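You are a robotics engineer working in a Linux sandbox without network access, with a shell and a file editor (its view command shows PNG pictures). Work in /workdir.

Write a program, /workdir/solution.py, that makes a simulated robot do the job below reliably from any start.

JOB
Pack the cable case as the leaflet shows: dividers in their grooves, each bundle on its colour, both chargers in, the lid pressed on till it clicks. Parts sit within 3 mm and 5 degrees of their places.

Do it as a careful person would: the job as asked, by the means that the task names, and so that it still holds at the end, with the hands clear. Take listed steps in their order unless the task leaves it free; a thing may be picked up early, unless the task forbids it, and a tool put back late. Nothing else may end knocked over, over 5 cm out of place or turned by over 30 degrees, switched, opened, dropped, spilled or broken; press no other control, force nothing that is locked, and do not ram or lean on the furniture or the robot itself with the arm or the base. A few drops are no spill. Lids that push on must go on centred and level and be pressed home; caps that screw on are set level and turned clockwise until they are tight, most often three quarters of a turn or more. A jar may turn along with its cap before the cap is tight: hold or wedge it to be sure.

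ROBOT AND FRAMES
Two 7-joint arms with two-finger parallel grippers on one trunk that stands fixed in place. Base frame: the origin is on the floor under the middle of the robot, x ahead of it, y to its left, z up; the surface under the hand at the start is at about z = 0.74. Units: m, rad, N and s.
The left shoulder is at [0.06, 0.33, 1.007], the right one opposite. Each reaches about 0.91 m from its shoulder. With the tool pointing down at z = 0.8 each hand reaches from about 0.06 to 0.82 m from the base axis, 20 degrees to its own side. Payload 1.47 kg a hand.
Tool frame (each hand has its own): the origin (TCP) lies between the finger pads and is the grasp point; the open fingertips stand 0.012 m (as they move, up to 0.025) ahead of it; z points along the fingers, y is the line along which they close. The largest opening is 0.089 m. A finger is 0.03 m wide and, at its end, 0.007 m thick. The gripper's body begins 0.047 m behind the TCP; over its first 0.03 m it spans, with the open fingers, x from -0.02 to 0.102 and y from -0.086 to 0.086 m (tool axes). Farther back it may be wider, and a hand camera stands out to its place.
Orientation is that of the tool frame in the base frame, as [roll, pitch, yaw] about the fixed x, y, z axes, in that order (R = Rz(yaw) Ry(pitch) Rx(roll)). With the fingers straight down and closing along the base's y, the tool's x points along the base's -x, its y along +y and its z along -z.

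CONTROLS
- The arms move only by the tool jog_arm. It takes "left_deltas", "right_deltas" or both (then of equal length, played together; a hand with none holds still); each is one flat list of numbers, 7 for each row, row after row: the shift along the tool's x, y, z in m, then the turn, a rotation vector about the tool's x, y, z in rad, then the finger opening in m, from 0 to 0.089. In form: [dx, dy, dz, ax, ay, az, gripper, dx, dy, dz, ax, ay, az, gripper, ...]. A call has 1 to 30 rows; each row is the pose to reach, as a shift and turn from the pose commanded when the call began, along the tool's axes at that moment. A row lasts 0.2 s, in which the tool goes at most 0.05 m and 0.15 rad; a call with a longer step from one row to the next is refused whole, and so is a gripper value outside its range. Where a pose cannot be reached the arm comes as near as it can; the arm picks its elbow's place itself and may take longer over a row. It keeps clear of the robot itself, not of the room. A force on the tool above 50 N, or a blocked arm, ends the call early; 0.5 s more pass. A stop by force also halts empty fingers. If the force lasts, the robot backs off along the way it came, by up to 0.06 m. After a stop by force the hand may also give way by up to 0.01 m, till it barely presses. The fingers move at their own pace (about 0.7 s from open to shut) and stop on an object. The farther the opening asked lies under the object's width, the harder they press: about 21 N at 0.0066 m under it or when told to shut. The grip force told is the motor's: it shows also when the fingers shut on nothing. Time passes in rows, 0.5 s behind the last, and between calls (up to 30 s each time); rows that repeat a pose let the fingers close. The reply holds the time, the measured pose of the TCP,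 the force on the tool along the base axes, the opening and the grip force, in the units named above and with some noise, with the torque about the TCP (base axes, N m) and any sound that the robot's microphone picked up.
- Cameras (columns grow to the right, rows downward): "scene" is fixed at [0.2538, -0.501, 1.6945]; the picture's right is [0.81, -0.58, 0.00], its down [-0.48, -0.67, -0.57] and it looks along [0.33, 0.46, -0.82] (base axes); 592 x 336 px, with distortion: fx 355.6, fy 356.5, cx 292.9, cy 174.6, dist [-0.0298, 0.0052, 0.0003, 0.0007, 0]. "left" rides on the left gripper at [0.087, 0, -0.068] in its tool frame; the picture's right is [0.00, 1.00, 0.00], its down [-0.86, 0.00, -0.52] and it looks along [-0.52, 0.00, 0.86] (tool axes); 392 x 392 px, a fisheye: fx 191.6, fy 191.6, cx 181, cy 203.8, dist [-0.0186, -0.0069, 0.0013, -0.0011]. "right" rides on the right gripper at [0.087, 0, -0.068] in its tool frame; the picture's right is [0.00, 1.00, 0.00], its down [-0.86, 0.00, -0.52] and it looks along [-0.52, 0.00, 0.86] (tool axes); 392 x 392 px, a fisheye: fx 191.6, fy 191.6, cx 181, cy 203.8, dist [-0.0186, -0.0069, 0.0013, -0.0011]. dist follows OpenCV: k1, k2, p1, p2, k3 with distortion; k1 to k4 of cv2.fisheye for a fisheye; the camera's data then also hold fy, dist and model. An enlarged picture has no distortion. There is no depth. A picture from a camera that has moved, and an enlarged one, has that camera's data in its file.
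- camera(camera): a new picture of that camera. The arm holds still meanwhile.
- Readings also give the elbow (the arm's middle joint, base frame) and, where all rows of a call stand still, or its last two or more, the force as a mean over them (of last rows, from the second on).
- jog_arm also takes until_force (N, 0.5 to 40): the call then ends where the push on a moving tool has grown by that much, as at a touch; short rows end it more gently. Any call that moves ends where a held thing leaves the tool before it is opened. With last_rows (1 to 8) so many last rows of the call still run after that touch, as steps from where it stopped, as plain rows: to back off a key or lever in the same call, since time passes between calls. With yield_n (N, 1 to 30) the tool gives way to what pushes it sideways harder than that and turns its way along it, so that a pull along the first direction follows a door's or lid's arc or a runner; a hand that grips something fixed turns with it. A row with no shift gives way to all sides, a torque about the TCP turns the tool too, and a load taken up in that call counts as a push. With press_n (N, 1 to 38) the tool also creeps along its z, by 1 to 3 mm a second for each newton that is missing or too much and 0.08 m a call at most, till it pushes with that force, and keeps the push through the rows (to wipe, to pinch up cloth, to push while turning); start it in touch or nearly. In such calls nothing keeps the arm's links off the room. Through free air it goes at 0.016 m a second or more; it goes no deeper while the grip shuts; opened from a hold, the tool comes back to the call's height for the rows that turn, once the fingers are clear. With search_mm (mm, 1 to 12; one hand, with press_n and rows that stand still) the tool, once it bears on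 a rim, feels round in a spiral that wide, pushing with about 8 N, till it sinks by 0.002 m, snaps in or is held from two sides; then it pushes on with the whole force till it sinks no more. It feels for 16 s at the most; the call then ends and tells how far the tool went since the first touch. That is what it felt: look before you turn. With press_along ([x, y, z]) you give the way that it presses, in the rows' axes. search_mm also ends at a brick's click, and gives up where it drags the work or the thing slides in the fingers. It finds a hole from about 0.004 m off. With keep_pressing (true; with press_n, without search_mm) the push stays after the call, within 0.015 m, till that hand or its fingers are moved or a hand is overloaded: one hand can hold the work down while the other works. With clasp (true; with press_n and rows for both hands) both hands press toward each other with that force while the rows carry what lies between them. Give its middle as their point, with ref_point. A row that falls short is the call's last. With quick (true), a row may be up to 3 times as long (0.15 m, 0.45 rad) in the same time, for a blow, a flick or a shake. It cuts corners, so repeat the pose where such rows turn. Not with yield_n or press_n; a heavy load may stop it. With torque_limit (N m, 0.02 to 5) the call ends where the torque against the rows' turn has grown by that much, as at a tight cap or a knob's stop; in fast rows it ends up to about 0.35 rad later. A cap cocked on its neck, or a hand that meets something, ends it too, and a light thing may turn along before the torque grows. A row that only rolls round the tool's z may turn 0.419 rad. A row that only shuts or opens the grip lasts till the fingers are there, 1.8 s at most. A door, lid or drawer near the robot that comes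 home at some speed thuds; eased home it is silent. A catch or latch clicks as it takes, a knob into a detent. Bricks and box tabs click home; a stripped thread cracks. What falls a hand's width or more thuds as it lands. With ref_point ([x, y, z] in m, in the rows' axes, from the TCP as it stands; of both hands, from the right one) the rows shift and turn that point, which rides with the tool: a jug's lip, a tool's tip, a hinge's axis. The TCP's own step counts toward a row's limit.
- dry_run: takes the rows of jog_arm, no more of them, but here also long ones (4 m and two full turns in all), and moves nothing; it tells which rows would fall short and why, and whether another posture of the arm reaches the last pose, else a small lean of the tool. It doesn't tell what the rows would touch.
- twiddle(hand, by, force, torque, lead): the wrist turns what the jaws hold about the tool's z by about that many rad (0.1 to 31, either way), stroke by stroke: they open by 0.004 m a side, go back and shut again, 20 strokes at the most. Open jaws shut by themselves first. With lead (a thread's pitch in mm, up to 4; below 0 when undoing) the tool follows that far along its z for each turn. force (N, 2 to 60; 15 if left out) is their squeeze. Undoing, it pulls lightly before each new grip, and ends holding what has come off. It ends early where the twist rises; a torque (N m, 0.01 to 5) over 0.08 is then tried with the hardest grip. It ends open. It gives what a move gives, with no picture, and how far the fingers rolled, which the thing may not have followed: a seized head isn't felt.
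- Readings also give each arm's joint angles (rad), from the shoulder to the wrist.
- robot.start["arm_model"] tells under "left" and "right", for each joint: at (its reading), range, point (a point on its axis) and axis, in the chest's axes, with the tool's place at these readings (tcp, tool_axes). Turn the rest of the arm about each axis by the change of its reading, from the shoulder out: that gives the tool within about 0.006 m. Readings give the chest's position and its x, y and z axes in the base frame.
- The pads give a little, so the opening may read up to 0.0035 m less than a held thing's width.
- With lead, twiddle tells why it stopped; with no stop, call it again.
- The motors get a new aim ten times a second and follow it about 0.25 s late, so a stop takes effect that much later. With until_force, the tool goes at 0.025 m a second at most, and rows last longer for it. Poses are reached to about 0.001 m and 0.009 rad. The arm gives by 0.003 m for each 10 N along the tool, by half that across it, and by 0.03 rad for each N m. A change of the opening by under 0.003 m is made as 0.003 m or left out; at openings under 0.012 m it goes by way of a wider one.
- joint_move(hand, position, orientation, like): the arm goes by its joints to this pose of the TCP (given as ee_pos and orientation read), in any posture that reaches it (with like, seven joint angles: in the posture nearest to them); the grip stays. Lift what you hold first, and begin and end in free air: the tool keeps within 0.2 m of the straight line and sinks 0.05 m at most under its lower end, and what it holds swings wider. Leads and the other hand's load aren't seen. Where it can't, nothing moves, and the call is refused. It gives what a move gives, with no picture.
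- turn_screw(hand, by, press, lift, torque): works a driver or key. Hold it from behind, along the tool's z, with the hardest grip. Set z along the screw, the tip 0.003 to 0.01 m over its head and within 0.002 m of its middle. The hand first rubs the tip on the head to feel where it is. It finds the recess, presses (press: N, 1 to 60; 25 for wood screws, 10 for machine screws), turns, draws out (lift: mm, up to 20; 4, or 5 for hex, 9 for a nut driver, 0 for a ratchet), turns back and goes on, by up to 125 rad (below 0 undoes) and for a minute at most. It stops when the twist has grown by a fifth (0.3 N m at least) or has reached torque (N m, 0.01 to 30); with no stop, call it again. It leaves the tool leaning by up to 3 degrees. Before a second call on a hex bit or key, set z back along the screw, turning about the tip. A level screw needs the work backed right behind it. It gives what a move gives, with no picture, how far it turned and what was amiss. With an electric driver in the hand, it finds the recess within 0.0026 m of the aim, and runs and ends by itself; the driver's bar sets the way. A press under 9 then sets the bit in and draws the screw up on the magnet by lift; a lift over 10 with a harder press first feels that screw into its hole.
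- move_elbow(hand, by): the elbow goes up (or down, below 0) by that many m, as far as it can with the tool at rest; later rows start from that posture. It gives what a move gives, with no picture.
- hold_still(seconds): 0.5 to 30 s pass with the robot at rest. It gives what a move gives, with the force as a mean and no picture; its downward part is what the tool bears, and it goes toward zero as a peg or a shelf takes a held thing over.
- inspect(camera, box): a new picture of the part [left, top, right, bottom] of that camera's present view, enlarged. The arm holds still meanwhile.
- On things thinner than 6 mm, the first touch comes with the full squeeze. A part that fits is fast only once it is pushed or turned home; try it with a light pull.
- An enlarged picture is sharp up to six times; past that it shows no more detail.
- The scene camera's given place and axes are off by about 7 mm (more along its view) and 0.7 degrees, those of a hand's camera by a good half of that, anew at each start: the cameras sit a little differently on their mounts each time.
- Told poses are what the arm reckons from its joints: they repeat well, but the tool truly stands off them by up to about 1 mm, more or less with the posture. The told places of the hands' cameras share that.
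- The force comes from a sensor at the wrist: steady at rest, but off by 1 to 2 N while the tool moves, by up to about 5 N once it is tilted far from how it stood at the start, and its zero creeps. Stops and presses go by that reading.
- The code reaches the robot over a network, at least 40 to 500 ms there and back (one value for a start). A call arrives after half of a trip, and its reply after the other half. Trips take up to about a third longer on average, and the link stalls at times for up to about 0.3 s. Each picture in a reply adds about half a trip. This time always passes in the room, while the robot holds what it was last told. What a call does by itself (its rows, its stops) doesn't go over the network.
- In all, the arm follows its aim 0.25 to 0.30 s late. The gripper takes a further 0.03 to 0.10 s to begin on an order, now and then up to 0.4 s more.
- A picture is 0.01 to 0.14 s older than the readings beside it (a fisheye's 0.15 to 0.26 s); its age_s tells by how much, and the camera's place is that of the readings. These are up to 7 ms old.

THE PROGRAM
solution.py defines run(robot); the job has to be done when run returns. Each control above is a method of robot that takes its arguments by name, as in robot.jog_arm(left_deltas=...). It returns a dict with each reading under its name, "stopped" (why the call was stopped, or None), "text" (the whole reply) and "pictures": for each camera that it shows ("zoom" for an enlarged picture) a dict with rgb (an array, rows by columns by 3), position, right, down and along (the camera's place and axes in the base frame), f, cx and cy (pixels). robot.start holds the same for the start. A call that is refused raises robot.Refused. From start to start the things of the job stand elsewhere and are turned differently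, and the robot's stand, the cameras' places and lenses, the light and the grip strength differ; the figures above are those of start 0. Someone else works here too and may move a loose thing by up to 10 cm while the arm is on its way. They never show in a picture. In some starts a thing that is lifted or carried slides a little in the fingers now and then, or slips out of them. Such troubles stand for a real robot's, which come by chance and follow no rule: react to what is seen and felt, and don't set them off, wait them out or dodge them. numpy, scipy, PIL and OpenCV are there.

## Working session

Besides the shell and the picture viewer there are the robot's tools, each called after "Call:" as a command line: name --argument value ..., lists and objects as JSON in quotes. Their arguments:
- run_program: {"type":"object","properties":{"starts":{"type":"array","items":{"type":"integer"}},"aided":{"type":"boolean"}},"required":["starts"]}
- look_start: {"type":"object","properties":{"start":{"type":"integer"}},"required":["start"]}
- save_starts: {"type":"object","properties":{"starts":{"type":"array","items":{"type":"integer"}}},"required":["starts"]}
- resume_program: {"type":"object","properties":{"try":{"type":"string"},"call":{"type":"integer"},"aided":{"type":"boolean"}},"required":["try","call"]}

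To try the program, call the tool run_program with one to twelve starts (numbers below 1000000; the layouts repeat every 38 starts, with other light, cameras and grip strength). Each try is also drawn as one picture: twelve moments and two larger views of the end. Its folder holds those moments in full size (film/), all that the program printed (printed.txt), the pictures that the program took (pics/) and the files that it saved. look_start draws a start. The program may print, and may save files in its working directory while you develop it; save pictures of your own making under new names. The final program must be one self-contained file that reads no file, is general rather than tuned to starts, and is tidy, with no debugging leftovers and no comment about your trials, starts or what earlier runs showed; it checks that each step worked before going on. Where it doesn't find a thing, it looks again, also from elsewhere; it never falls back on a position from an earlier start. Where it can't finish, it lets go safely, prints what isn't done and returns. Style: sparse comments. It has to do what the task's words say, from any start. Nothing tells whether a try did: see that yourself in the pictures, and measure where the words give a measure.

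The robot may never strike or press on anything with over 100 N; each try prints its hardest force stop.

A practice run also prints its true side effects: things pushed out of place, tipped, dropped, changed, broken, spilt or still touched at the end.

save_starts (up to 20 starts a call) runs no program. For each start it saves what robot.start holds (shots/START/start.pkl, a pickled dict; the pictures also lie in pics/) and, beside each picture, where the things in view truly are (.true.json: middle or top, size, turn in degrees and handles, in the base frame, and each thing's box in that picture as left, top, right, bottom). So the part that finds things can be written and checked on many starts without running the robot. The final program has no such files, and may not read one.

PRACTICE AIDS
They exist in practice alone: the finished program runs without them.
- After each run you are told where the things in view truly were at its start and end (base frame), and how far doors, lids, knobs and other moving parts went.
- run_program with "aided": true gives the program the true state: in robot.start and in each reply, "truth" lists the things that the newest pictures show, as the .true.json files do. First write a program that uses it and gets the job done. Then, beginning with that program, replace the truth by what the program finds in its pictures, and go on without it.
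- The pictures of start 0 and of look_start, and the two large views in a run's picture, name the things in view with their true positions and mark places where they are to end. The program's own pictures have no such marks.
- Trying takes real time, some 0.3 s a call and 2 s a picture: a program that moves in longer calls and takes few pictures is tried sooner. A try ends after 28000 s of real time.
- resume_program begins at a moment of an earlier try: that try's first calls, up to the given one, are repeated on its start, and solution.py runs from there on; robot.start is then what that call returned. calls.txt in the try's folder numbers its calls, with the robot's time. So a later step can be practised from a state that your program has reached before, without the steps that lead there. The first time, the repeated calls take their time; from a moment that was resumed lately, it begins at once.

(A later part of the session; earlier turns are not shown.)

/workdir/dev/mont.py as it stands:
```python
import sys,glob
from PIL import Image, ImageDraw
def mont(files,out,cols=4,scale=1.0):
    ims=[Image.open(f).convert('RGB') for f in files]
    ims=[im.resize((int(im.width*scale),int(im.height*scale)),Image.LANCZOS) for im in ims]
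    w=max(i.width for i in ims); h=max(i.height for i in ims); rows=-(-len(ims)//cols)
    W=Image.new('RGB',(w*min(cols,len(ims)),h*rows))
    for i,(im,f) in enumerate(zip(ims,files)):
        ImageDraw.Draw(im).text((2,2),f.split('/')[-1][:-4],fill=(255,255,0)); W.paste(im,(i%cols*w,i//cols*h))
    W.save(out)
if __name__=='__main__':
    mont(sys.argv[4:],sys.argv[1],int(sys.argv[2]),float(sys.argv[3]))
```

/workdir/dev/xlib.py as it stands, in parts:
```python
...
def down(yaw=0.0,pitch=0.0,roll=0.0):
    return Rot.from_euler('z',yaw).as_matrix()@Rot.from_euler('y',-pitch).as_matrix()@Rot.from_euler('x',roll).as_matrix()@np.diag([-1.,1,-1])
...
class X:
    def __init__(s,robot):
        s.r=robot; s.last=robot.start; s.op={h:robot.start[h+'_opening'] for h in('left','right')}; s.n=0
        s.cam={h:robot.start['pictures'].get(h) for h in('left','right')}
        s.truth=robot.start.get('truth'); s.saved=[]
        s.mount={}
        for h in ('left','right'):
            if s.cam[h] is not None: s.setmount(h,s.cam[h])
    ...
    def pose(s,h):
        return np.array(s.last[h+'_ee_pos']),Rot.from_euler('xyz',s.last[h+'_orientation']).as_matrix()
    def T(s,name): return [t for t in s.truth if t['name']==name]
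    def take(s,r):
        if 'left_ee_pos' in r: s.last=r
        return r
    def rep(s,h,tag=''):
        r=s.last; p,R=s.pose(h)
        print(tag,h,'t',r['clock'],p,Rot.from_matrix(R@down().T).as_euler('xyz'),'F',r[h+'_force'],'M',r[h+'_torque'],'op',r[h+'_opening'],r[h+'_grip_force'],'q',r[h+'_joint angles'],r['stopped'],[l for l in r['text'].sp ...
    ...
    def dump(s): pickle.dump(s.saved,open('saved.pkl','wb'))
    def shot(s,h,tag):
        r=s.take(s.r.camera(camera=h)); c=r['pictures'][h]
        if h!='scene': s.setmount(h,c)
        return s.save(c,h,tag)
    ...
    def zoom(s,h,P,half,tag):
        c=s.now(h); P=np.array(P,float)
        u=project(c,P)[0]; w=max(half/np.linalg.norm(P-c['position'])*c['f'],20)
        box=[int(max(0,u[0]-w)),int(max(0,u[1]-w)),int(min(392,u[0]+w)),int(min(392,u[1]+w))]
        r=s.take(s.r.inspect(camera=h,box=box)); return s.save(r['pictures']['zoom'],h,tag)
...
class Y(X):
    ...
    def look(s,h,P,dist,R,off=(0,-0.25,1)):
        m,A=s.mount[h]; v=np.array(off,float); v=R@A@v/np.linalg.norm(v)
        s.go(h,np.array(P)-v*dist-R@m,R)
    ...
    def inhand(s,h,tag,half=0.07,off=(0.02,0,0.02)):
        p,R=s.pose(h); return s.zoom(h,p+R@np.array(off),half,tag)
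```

View /tmp/a.png

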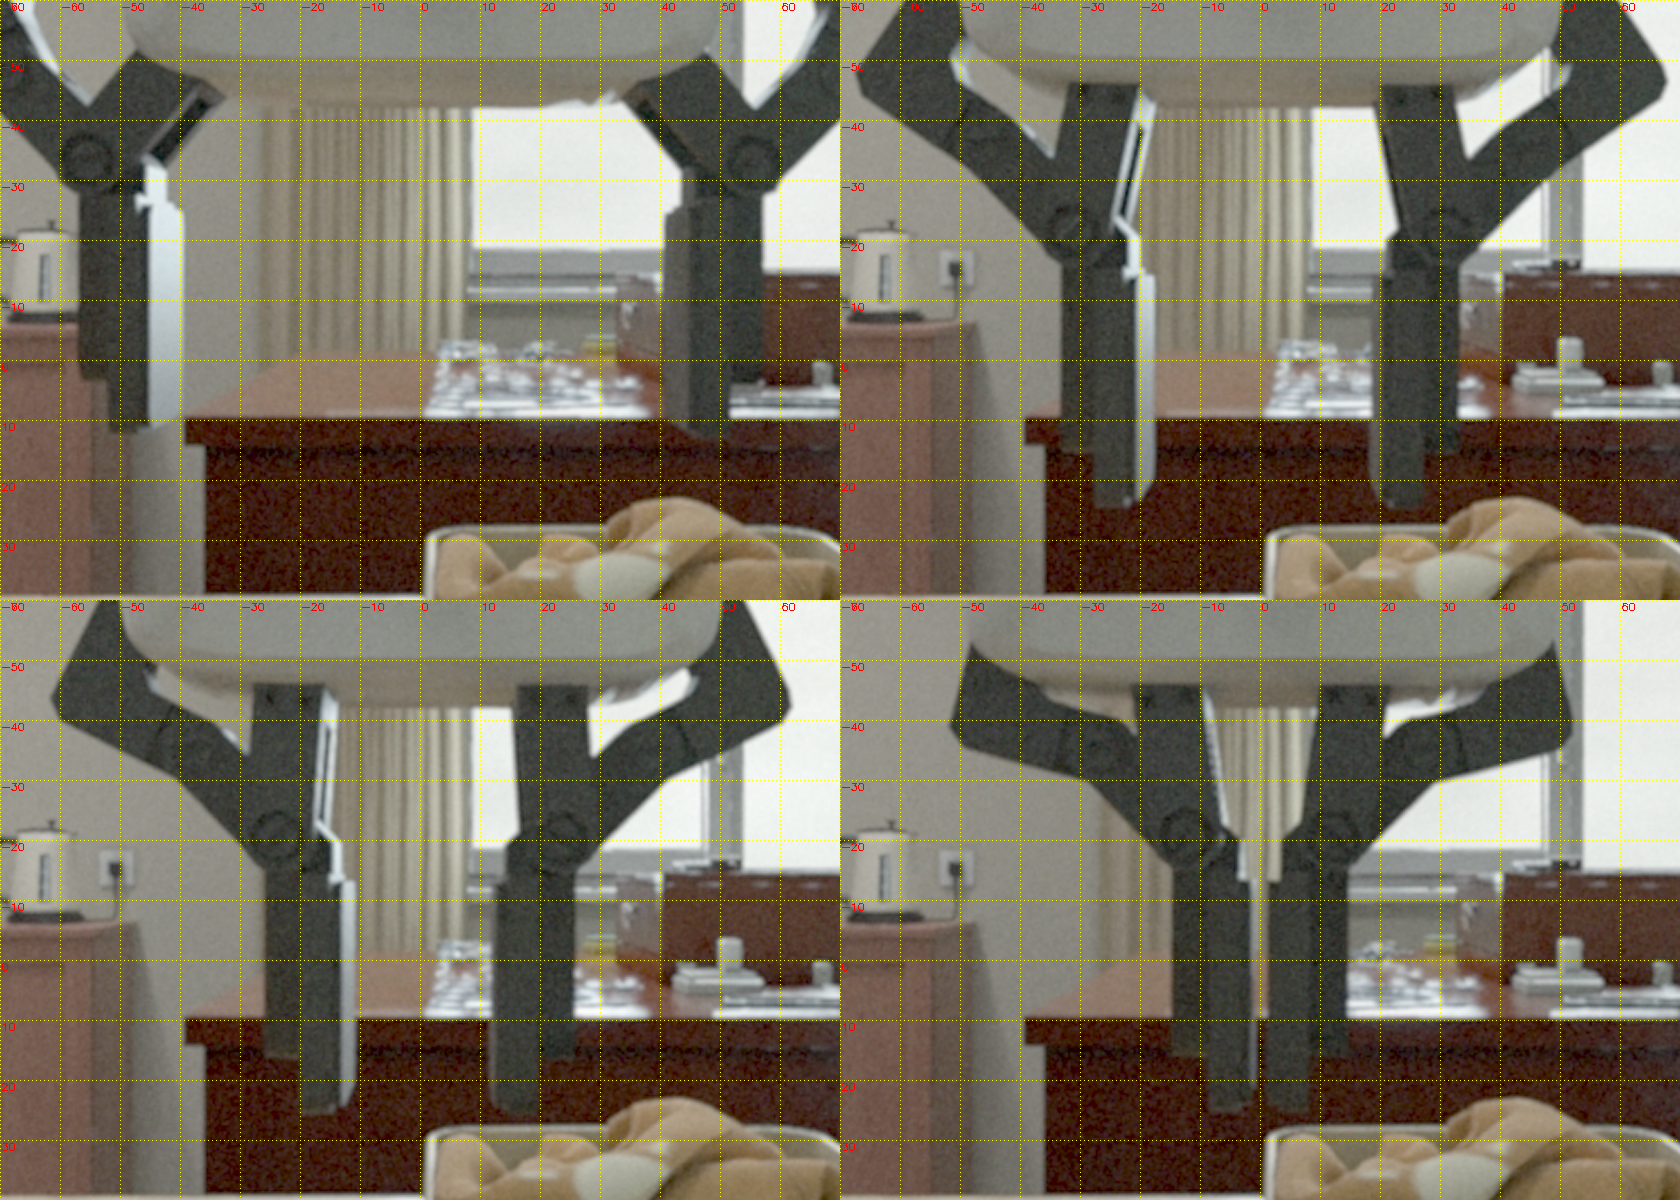

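View /tmp/b.png

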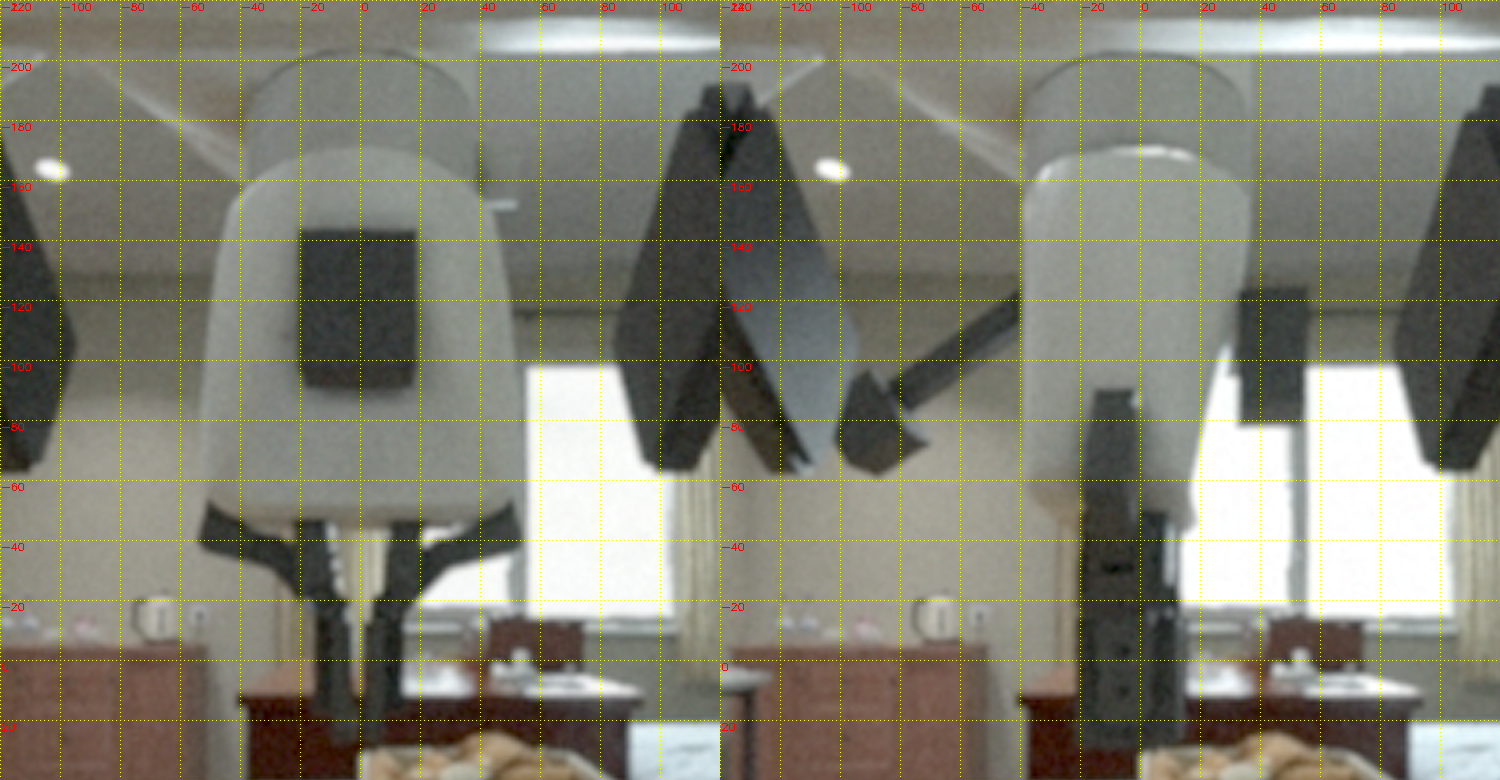

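```bash
cd /workdir/dev; cat >> xlib.py <<'E'
class Z(Y):
    def __init__(s,robot):
        super().__init__(robot); s.cmd={h:s.pose(h) for h in('left','right')}
    def go(s,h,p,R):
        super().go(h,p,R); s.cmd[h]=(np.array(p,float),R)
    def path(s,h,poses,**kw):
        p0,R0=s.cmd[h]; rows=[]
        for p,R in poses: rows+=[*(R0.T@(p-p0)),*Rot.from_matrix(R0.T@R).as_rotvec(),min(s.op[h],0.089)]
        r=s.take(s.r.jog_arm(**{h+'_deltas':[float(v) for v in rows]},**kw)); s.cmd[h]=poses[-1]
        if r['stopped'] or 'press_n' in kw: s.cmd[h]=s.pose(h)
        return r
    def move(s,h,p=None,R=None,op=None,step=0.03,hold=0,d=None,**kw):
        p0,R0=s.cmd[h]
        if d is not None: p=p0+np.array(d)
        p=p0 if p is None else np.array(p,float); R=R0 if R is None else R
        if op is not None: s.op[h]=op
        rv=Rot.from_matrix(R0.T@R).as_rotvec(); n=int(max(1,np.ceil(np.linalg.norm(p-p0)/step),np.ceil(np.linalg.norm(rv)/0.14)))
        return s.path(h,[(p0+(p-p0)*i/n,R0@Rot.from_rotvec(rv*i/n).as_matrix()) for i in list(range(1,n+1))+[n]*hold],**kw)
    def grip(s,h,op,n=0): return s.move(h,op=op,hold=n)
    def tr(s,*names):
        for t in s.last.get('truth',[]):
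            if t['name'] in names: print('     ',t['name'],t['centre'],t['yaw'],t['tilt'],t['foot_top_z'])
E
cat > e5.py <<'E'
def run(robot):
    x=Z(robot); c=np.array([0.5445,0.04,0.748]); h='right'
    x.go('left',[0.34,0.33,1.0],down(-0.5))
    for k,(X0,gy,off,mode) in enumerate([(0.618,0.103,(0,0.001,0),'search'),(0.582,0.057,(0.0008,0.001,0.012),'search'),(0.546,0.011,(0,0.001,0),'wig'),(0.51,-0.035,(0.0008,0.001,0.012),'wig')]):
        x.go(h,[X0,-0.24,0.85],down(np.pi/2)); x.grip(h,0.016)
        x.move(h,[X0,-0.24,0.79]); x.grip(h,0); x.move(h,d=[0,0,0.07])
        g=c+[off[0],gy+off[1],0]; R=down(off[2])
        x.go(h,g+[0,0,0.11],R); x.move(h,g+[0,0,0.078]); x.rep(h,'over')
        if mode=='search':
            r=x.move(h,hold=10,press_n=8,search_mm=2.5); x.rep(h,'search')
        else:
            p=x.cmd[h][0]; poses=[]
            for i in range(30):
                a=min(1,(i+1)/8,(29-i)/4)
                poses.append((p+[a*0.001*np.sin(i*0.83),a*0.0016*np.sin(i*1.05),0],down(off[2]+a*0.02*np.sin(i*0.57))))
            x.path(h,poses,press_n=4); x.rep(h,'wig')
        x.inhand(h,'ins'); x.tr('case divider','cable case')
        if x.pose(h)[0][2]>0.793:
            x.move(h,hold=10,press_n=8); x.rep(h,'more'); x.inhand(h,'more'); x.tr('case divider','cable case')
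        x.grip(h,0.014); x.move(h,d=[0,0,0.07]); x.inhand(h,'rel',0.1,(0.02,0,0.08)); x.tr('case divider','cable case')
    x.go('right',[0.34,-0.33,1.0],down(0.5))
    h='left'; R=down(np.pi)
    x.go(h,[0.716,0.252,0.85],R); x.grip(h,0.04)
    for dx,tip in [(0.007,0.020),(0.007,0.016),(0.007,0.012),(0.007,0.008),(0.007,0.003),(0.002,0.012),(0.012,0.012),(-0.04,0.022)]:
        x.move(h,[0.716+dx,0.252,0.748+tip+0.025],until_force=4); x.grip(h,0); x.rep(h,f'probe {dx} {tip}'); x.grip(h,0.04)
        if tip in(0.012,): x.inhand(h,'probe'); x.tr('cable bundle')
        x.move(h,d=[0,0,0.02])
    x.dump()
E
cat xlib.py kin.py e5.py > ../solution.py
```

```text
(no output)
```

Call:
run_program --starts '[4]' --aided true

```text
start 4: the program ran to its end; ended at 176 s after 93 calls; force stops 0; side effects: none; picture: runs/009_start4/film.png
truly, at the start (base frame, m): case divider middle [0.51, -0.24, 0.766], turned -90.0 degrees; case divider middle [0.546, -0.24, 0.766], turned -90.0 degrees; case divider middle [0.582, -0.24, 0.766], turned -90.0 degrees; case divider middle [0.618, -0.24, 0.766], turned -90.0 degrees; cable bundle middle [0.716, 0.321, 0.761], turned 3.0 degrees; cable bundle middle [0.764, 0.421, 0.758], turned -79.0 degrees; cable bundle middle [0.592, 0.418, 0.757], turned -140.0 degrees; cable bundle middle [0.585, 0.254, 0.761], turned 162.0 degrees; cable bundle middle [0.716, 0.252, 0.761], turned 0.0 degrees; travel charger middle [0.678, -0.214, 0.759], turned -83.0 degrees; travel charger middle [0.668, -0.288, 0.759], turned 113.0 degrees; case lid middle [0.718, 0.04, 0.762], turned -90.0 degrees; cable case middle [0.545, 0.04, 0.766], turned -90.0 degrees; green work board middle [0.628, 0.04, 0.75], turned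 -90.0 degrees; orange t-shirt middle [0.537, -0.485, 0.767], its own corners (two of the hem, then the upper outer ends) [[0.528, -0.524, 0.746], [0.546, -0.538, 0.745], [0.628, -0.492, 0.746], [0.458, -0.581, 0.745]], the middle of its top edge [0.488, -0.481, 0.745], 25% lying open; laundry basket middle [0.55, -0.492, 0.76], turned -90.0 degrees
truly, at the end (base frame, m): case divider middle [0.543, 0.005, 0.784], turned -179.0 degrees; case divider middle [0.544, 0.053, 0.784], turned -179.0 degrees; case divider middle [0.552, 0.101, 0.784], turned -180.0 degrees; case divider middle [0.551, 0.146, 0.767], turned 179.0 degrees; cable bundle middle [0.715, 0.322, 0.761], turned 1.0 degrees; cable bundle middle [0.763, 0.423, 0.757], turned -79.0 degrees; cable bundle middle [0.592, 0.418, 0.757], turned -140.0 degrees; cable bundle middle [0.585, 0.254, 0.761], turned 161.0 degrees; cable bundle middle [0.723, 0.289, 0.761], turned -11.0 degrees; travel charger middle [0.678, -0.214, 0.759], turned -83.0 degrees; travel charger middle [0.668, -0.288, 0.759], turned 113.0 degrees; case lid middle [0.718, 0.04, 0.762], turned -90.0 degrees; cable case leaflet middle [0.914, 0.285, 0.873], turned -90.0 degrees; green work board middle [0.628, 0.04, 0.75], turned -90.0 degrees; cable case middle [0.549, 0.042, 0.766], turned -91.0 degrees; orange t-shirt middle [0.537, -0.485, 0.767], its own corners (two of the hem, then the upper outer ends) [[0.528, -0.524, 0.746], [0.546, -0.538, 0.745], [0.628, -0.492, 0.746], [0.458, -0.581, 0.745]], the middle of its top edge [0.488, -0.481, 0.745], 25% lying open
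 [0.748, 0.784]
probe 0.007 0.02 left t 134.7 [0.7228 0.2519 0.7938] [0.0016 0.002  3.1396] F [0.1, 0.3, 1.9] M [-0.08, -0.04, 0.0] op 0.0 21.0 q [0.106, 0.876, 0.014, 1.248, -0.01, 1.016, 0.12] None []
probe 0.007 0.016 left t 139.9 [0.7228 0.2522 0.7936] [0.0016 0.002  3.1396] F [-0.2, 0.2, 0.0] M [-0.03, -0.04, 0.0] op 0.0 23.1 q [0.106, 0.876, 0.014, 1.248, -0.01, 1.016, 0.12] None []
probe 0.007 0.012 left t 145.3 [0.7233 0.2521 0.7933] [0.0016 0.002  3.1396] F [-0.3, 0.3, 0.1] M [-0.05, -0.05, 0.0] op 0.0 22.6 q [0.108, 0.88, 0.014, 1.243, -0.012, 1.018, 0.12] None []
      cable bundle [0.715, 0.321, 0.761] 3.0 0 [0.748, 0.774]
      cable bundle [0.763, 0.422, 0.757] -79.0 8 [0.736, 0.778]
      cable bundle [0.592, 0.418, 0.757] -140.0 31 [0.73, 0.784]
      cable bundle [0.585, 0.254, 0.761] 161.0 0 [0.748, 0.774]
      cable bundle [0.717, 0.283, 0.761] -21.0 0 [0.748, 0.774]
probe 0.007 0.008 left t 150.8 [0.7227 0.2519 0.7931] [0.0004 0.002  3.1396] F [0.0, 0.4, -0.1] M [-0.07, -0.01, 0.01] op 0.0 22.7 q [0.108, 0.876, 0.014, 1.248, -0.012, 1.016, 0.122] None []
probe 0.007 0.003 left t 156.1 [0.7224 0.2523 0.7925] [0.0004 0.002  3.1396] F [-0.3, 0.1, -0.2] M [-0.02, -0.05, 0.0] op 0.0 22.9 q [0.108, 0.876, 0.012, 1.251, -0.012, 1.014, 0.122] None []
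probe 0.002 0.012 left t 161.4 [0.7191 0.252  0.7917] [-0.0016  0.002   3.1396] F [-0.2, 0.4, 0.1] M [-0.06, -0.03, 0.0] op 0.0 22.1 q [0.11, 0.864, 0.012, 1.274, -0.012, 1.0, 0.124] None []
      cable bundle [0.715, 0.322, 0.761] 2.0 1 [0.747, 0.774]
      cable bundle [0.763, 0.422, 0.757] -79.0 8 [0.736, 0.778]
      cable bundle [0.592, 0.418, 0.757] -140.0 31 [0.73, 0.784]
      cable bundle [0.585, 0.254, 0.761] 161.0 0 [0.748, 0.774]
      cable bundle [0.721, 0.288, 0.761] -13.0 0 [0.748, 0.774]
probe 0.012 0.012 left t 166.9 [0.7252 0.252  0.7919] [-0.0016  0.002   3.1396] F [-0.1, 0.3, 0.2] M [-0.06, -0.02, 0.0] op 0.0 22.4 q [0.11, 0.89, 0.012, 1.229, -0.012, 1.021, 0.122] None []
      cable bundle [0.715, 0.322, 0.761] 1.0 1 [0.748, 0.774]
      cable bundle [0.763, 0.423, 0.757] -79.0 8 [0.737, 0.778]
      cable bundle [0.592, 0.418, 0.757] -140.0 31 [0.73, 0.784]
      cable bundle [0.585, 0.254, 0.761] 161.0 0 [0.748, 0.774]
      cable bundle [0.723, 0.289, 0.761] -11.0 0 [0.748, 0.774]
probe -0.04 0.022 left t 173.3 [0.6753 0.2518 0.7948] [-0.0016  0.002   3.1396] F [-0.3, 0.3, -0.1] M [-0.06, -0.05, 0.0] op 0.0 22.5 q [0.117, 0.702, 0.014, 1.552, -0.014, 0.887, 0.134] None []
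```

```bash
cd /workdir/runs/009_start4; sed 's/ q \[[^]]*\]//' printed.txt | grep -v -e '-0.24, 0.766' -e '0.764, 0.421' -e '0.592, 0.418' -e '0.585, 0.254' -e '0.321, 0.761' | cut -c1-400;  python3 ../../dev/mont.py /tmp/a.png 5 0.95 x*.png
```

```text
over right t 23.4 [0.5449 0.1437 0.8257] [-0.0016  0.003  -0.0004] F [0.0, -0.1, -0.3] M [0.02, -0.01, 0.0] op 0.0028 25.1 None []
search right t 28.1 [0.5446 0.1439 0.791 ] [-0.0006  0.012  -0.0066] F [-0.5, -0.7, 1.1] M [0.0, -0.09, -0.03] op 0.0028 25.0 stopped in row 11 (right hand): it sank and bears again, or is held from two sides; the commanded pose is now the measured one ['the right tool went since the first touch: [-0.0002, -0.0008, -0.0307]', 'stopped in row 11 (right hand): it sank and bears again, or is held fro
      case divider [0.545, 0.143, 0.767] 180.0 0 [0.752, 0.783]
      cable case [0.545, 0.04, 0.766] -90.0 0 [0.748, 0.784]
      case divider [0.545, 0.143, 0.767] 180.0 0 [0.752, 0.783]
      cable case [0.545, 0.04, 0.766] -90.0 0 [0.748, 0.784]
over right t 47.4 [0.5455 0.0981 0.8254] [-0.0016 -0.002   0.0106] F [-0.1, 0.0, -0.1] M [0.01, -0.02, 0.0] op 0.0028 25.3 None []
search right t 52.8 [0.5453 0.0989 0.8106] [ 0.0106 -0.157   0.0036] F [-0.4, 0.2, 0.8] M [-0.06, -0.04, -0.01] op 0.0028 24.8 stopped in row 11 (right hand): it sank and bears again, or is held from two sides; the commanded pose is now the measured one ['the right tool went since the first touch: [-0.0009, 0.0, -0.0112]', 'stopped in row 11 (right hand): it sank and bears again, or is held from t
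      case divider [0.55, 0.099, 0.788] -180.0 11 [0.76, 0.816]
      case divider [0.548, 0.144, 0.767] 179.0 0 [0.752, 0.783]
      cable case [0.547, 0.04, 0.766] -91.0 0 [0.748, 0.784]
more right t 55.9 [0.5478 0.1005 0.8078] [ 0.0156 -0.175   0.0016] F [-1.7, -0.3, 6.3] M [-0.02, -0.44, -0.02] op 0.0028 24.6 None []
      case divider [0.552, 0.1, 0.786] -180.0 13 [0.755, 0.816]
      case divider [0.55, 0.145, 0.767] 179.0 0 [0.752, 0.783]
      cable case [0.548, 0.042, 0.766] -91.0 0 [0.748, 0.784]
      case divider [0.552, 0.1, 0.784] -180.0 15 [0.752, 0.816]
      case divider [0.55, 0.145, 0.767] 179.0 0 [0.752, 0.783]
      cable case [0.548, 0.042, 0.766] -91.0 0 [0.748, 0.784]
over right t 76.1 [0.5447 0.0524 0.8262] [ 0.0016 -0.002  -0.0016] F [-0.4, 0.1, 0.0] M [-0.01, -0.06, 0.01] op 0.0028 25.3 None []
wig right t 82.7 [0.5448 0.0522 0.8228] [0.0056 0.009  0.0036] F [-0.7, -0.8, 4.5] M [-0.02, 0.29, 0.04] op 0.0028 25.0 None []
      case divider [0.545, 0.052, 0.799] -180.0 1 [0.783, 0.815]
      case divider [0.552, 0.1, 0.784] -180.0 15 [0.752, 0.816]
      case divider [0.55, 0.145, 0.767] 179.0 0 [0.752, 0.783]
      cable case [0.548, 0.042, 0.766] -91.0 0 [0.748, 0.784]
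more right t 85.8 [0.5456 0.0526 0.8198] [0.0086 0.009  0.0016] F [0.7, -0.4, 6.5] M [-0.03, 0.39, 0.04] op 0.0028 24.7 None []
      case divider [0.545, 0.052, 0.796] -180.0 3 [0.777, 0.815]
      case divider [0.552, 0.1, 0.784] -180.0 15 [0.752, 0.816]
      case divider [0.55, 0.145, 0.767] 179.0 0 [0.752, 0.783]
      cable case [0.548, 0.042, 0.766] -91.0 0 [0.748, 0.784]
      case divider [0.544, 0.052, 0.784] -180.0 15 [0.752, 0.816]
      case divider [0.552, 0.1, 0.784] -180.0 15 [0.752, 0.816]
      case divider [0.55, 0.145, 0.767] 179.0 0 [0.752, 0.783]
      cable case [0.548, 0.042, 0.766] -91.0 0 [0.748, 0.784]
over right t 106.1 [0.5451 0.006  0.8253] [ 0.0016 -0.002   0.0086] F [0.2, 0.1, -0.2] M [0.0, 0.03, 0.0] op 0.0028 24.7 None []
wig right t 112.7 [0.5458 0.0058 0.8224] [-0.0016  0.005   0.0136] F [1.0, -0.6, 4.6] M [0.0, 0.29, 0.03] op 0.0028 24.7 None []
      case divider [0.546, 0.005, 0.799] -179.0 1 [0.783, 0.815]
      case divider [0.544, 0.053, 0.784] -179.0 15 [0.752, 0.816]
      case divider [0.552, 0.101, 0.784] -180.0 15 [0.752, 0.816]
      case divider [0.551, 0.146, 0.767] 179.0 0 [0.752, 0.783]
      cable case [0.549, 0.042, 0.766] -91.0 0 [0.748, 0.784]
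more right t 115.8 [0.5464 0.0062 0.8193] [-0.0004  0.007   0.0146] F [0.7, -0.4, 6.4] M [0.03, 0.41, 0.01] op 0.0028 24.7 None []
      case divider [0.547, 0.006, 0.796] -179.0 3 [0.778, 0.815]
      case divider [0.544, 0.053, 0.784] -179.0 15 [0.752, 0.816]
      case divider [0.552, 0.101, 0.784] -180.0 15 [0.752, 0.816]
      case divider [0.551, 0.146, 0.767] 179.0 0 [0.752, 0.783]
      cable case [0.549, 0.042, 0.766] -91.0 0 [0.748, 0.784]
      case divider [0.543, 0.005, 0.784] -179.0 15 [0.752, 0.817]
      case divider [0.544, 0.053, 0.784] -179.0 15 [0.752, 0.816]
      case divider [0.552, 0.101, 0.784] -180.0 15 [0.752, 0.816]
      case divider [0.551, 0.146, 0.767] 179.0 0 [0.752, 0.783]
      cable case [0.549, 0.042, 0.766] -91.0 0 [0.748, 0.784]
probe 0.007 0.02 left t 134.7 [0.7228 0.2519 0.7938] [0.0016 0.002  3.1396] F [0.1, 0.3, 1.9] M [-0.08, -0.04, 0.0] op 0.0 21.0 None []
probe 0.007 0.016 left t 139.9 [0.7228 0.2522 0.7936] [0.0016 0.002  3.1396] F [-0.2, 0.2, 0.0] M [-0.03, -0.04, 0.0] op 0.0 23.1 None []
probe 0.007 0.012 left t 145.3 [0.7233 0.2521 0.7933] [0.0016 0.002  3.1396] F [-0.3, 0.3, 0.1] M [-0.05, -0.05, 0.0] op 0.0 22.6 None []
      cable bundle [0.763, 0.422, 0.757] -79.0 8 [0.736, 0.778]
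      cable bundle [0.717, 0.283, 0.761] -21.0 0 [0.748, 0.774]
probe 0.007 0.008 left t 150.8 [0.7227 0.2519 0.7931] [0.0004 0.002  3.1396] F [0.0, 0.4, -0.1] M [-0.07, -0.01, 0.01] op 0.0 22.7 None []
probe 0.007 0.003 left t 156.1 [0.7224 0.2523 0.7925] [0.0004 0.002  3.1396] F [-0.3, 0.1, -0.2] M [-0.02, -0.05, 0.0] op 0.0 22.9 None []
probe 0.002 0.012 left t 161.4 [0.7191 0.252  0.7917] [-0.0016  0.002   3.1396] F [-0.2, 0.4, 0.1] M [-0.06, -0.03, 0.0] op 0.0 22.1 None []
      cable bundle [0.715, 0.322, 0.761] 2.0 1 [0.747, 0.774]
      cable bundle [0.763, 0.422, 0.757] -79.0 8 [0.736, 0.778]
      cable bundle [0.721, 0.288, 0.761] -13.0 0 [0.748, 0.774]
probe 0.012 0.012 left t 166.9 [0.7252 0.252  0.7919] [-0.0016  0.002   3.1396] F [-0.1, 0.3, 0.2] M [-0.06, -0.02, 0.0] op 0.0 22.4 None []
      cable bundle [0.715, 0.322, 0.761] 1.0 1 [0.748, 0.774]
      cable bundle [0.763, 0.423, 0.757] -79.0 8 [0.737, 0.778]
      cable bundle [0.723, 0.289, 0.761] -11.0 0 [0.748, 0.774]
probe -0.04 0.022 left t 173.3 [0.6753 0.2518 0.7948] [-0.0016  0.002   3.1396] F [-0.3, 0.3, -0.1] M [-0.06, -0.05, 0.0] op 0.0 22.5 None []
```

View /tmp/a.png

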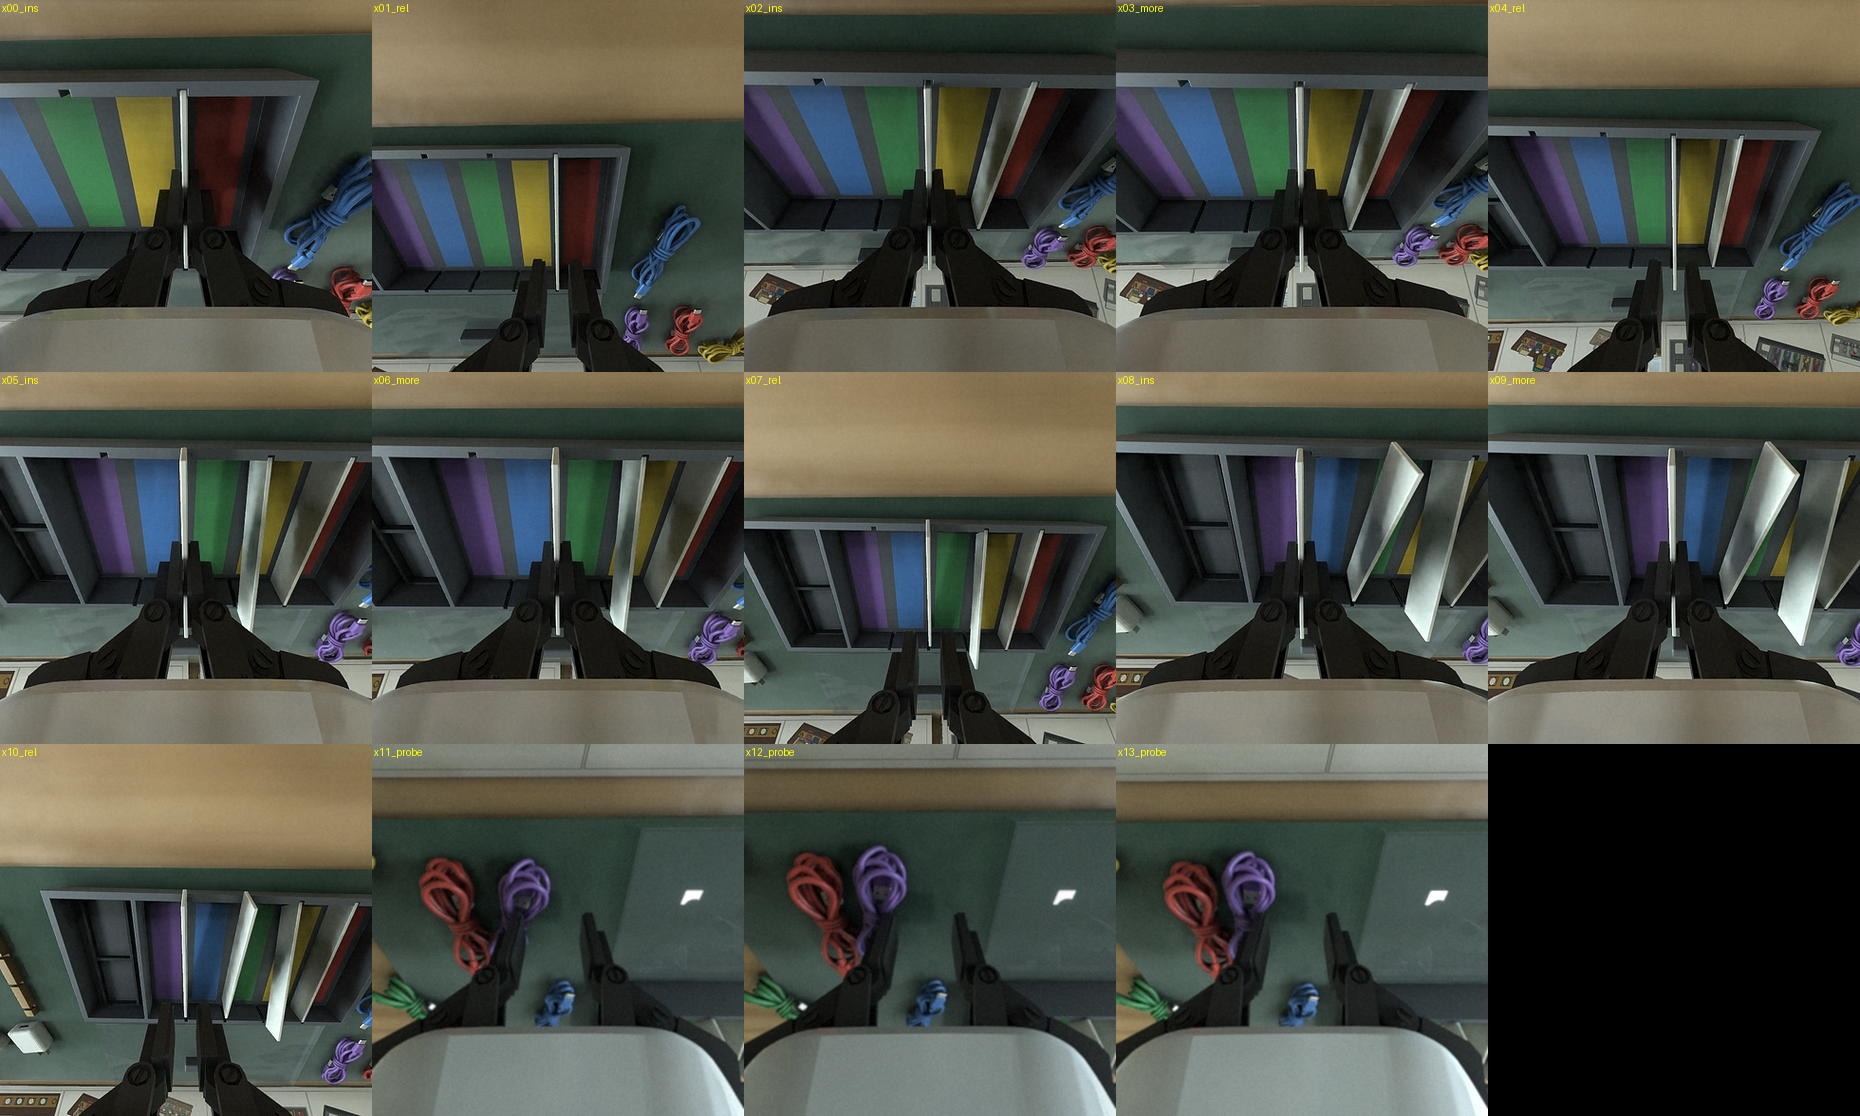

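```bash
cd /workdir/dev; cat > e6.py <<'E'
def run(robot):
    x=Z(robot); c=np.array(x.T('cable case')[0]['centre']); c[2]=0.748; c[0]=round((c[0]-0.0445)*20)/20+0.0445
    def near(name,p):
        t=min([t for t in x.last['truth'] if t['name']==name],key=lambda t:np.linalg.norm(np.array(t['centre'][:2])-p[:2])); print('     ',t['centre'],t['yaw'],t['tilt'],t['foot_top_z']); return t
    if c[1]>0:
        h='left'; R=down(np.pi); b=np.array([0.716,0.252,0])
        x.go(h,[0.716,0.252,0.85],R); x.grip(h,0.04)
        for dx,tip in [(0.006,0.008),(0.006,0.012),(0.006,0.014),(0.006,0.016),(-0.040,0.0205)]:
            x.move(h,[b[0]+dx,b[1],0.748+tip+0.025],op=0.036 if dx>0 else 0.02); x.grip(h,0); x.rep(h,f'probe {dx} {tip}')
            x.move(h,d=[0,0,0.012]); x.rep(h); x.inhand(h,'probe'); near('cable bundle',b)
            w=x.last[h+'_opening']
            if w>0.004: x.grip(h,w+0.006)
            x.move(h,d=[0,0,0.03]); x.inhand(h,'drop'); b=np.array(near('cable bundle',b)['centre'])
    else:
        h='right'; x.go('left',[0.34,0.33,1.0],down(-0.5))
        bay=c+[0,-0.11625,0]
        x.go(h,bay+[0,0,0.11],down())
        for op in (0.048,0.043,0.039):
            x.grip(h,op); x.move(h,bay+[0,0,0.062]); x.move(h,bay+[0,0,0.037],step=0.002,until_force=4); x.rep(h,f'bay {op}'); x.move(h,bay+[0,0,0.07])
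        t=x.T('travel charger')[0]; a=np.radians(t['yaw']); print(t)
        x.look(h,t['centre'],0.16,down(0.9,-0.3),(0,-0.2,1)); x.zoom(h,t['centre'],0.05,'ch')
        x.go(h,np.array(t['centre'])+[0,0,0.09],down(a-np.pi/2)); x.grip(h,0.055)
        x.move(h,[*t['centre'][:2],0.748+0.008+0.024]); x.grip(h,0); x.rep(h,'charger'); x.inhand(h,'ch',0.045); x.move(h,d=[0,0,0.08]); x.inhand(h,'ch',0.045); near('travel charger',np.array(t['centre']))
        x.go(h,bay+[-0.031,0,0.11],down()); x.move(h,bay+[-0.031,0,0.075]); x.inhand(h,'chover',0.06)
        x.move(h,bay+[-0.031,0,0.034],step=0.002,until_force=4); x.rep(h,'chin'); x.inhand(h,'chin',0.06); near('travel charger',bay)
        x.grip(h,0.0395); x.rep(h); x.move(h,d=[0,0,0.07]);  x.inhand(h,'chout',0.06,(0.02,0,0.08)); near('travel charger',bay); x.tr('cable case')
        L=c+[0.1735,0,0]; R=down(0,0.3)
        x.look(h,L+[0,0,0.02],0.15,down(0,0.2),(0,-0.1,1)); x.zoom(h,L+[0,0,0.02],0.055,'handle')
        x.go(h,L+[0,0,0.11],R); x.grip(h,0.089); x.move(h,L+[-0.004,0,0.016+0.018]); x.grip(h,0); x.rep(h,'lid'); x.move(h,d=[0,0,0.06]); x.shot(h,'lid'); x.tr('case lid')
        x.move(h,d=[-0.1735,0,0]); x.move(h,d=[0,0,-0.021]); x.shot(h,'lidover'); x.tr('case lid','cable case')
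        x.move(h,d=[0,0,-0.016],step=0.001,until_force=6); x.rep(h,'liddown'); x.shot(h,'lidover'); x.tr('case lid','cable case')
        x.move(h,d=[0,0,-0.016],step=0.001,until_force=30); x.rep(h,'liddown'); x.shot(h,'lidover'); x.tr('case lid','cable case'); print(x.last['text'])
    x.dump()
E
cat xlib.py kin.py e6.py > ../solution.py
```

```text
(no output)
```

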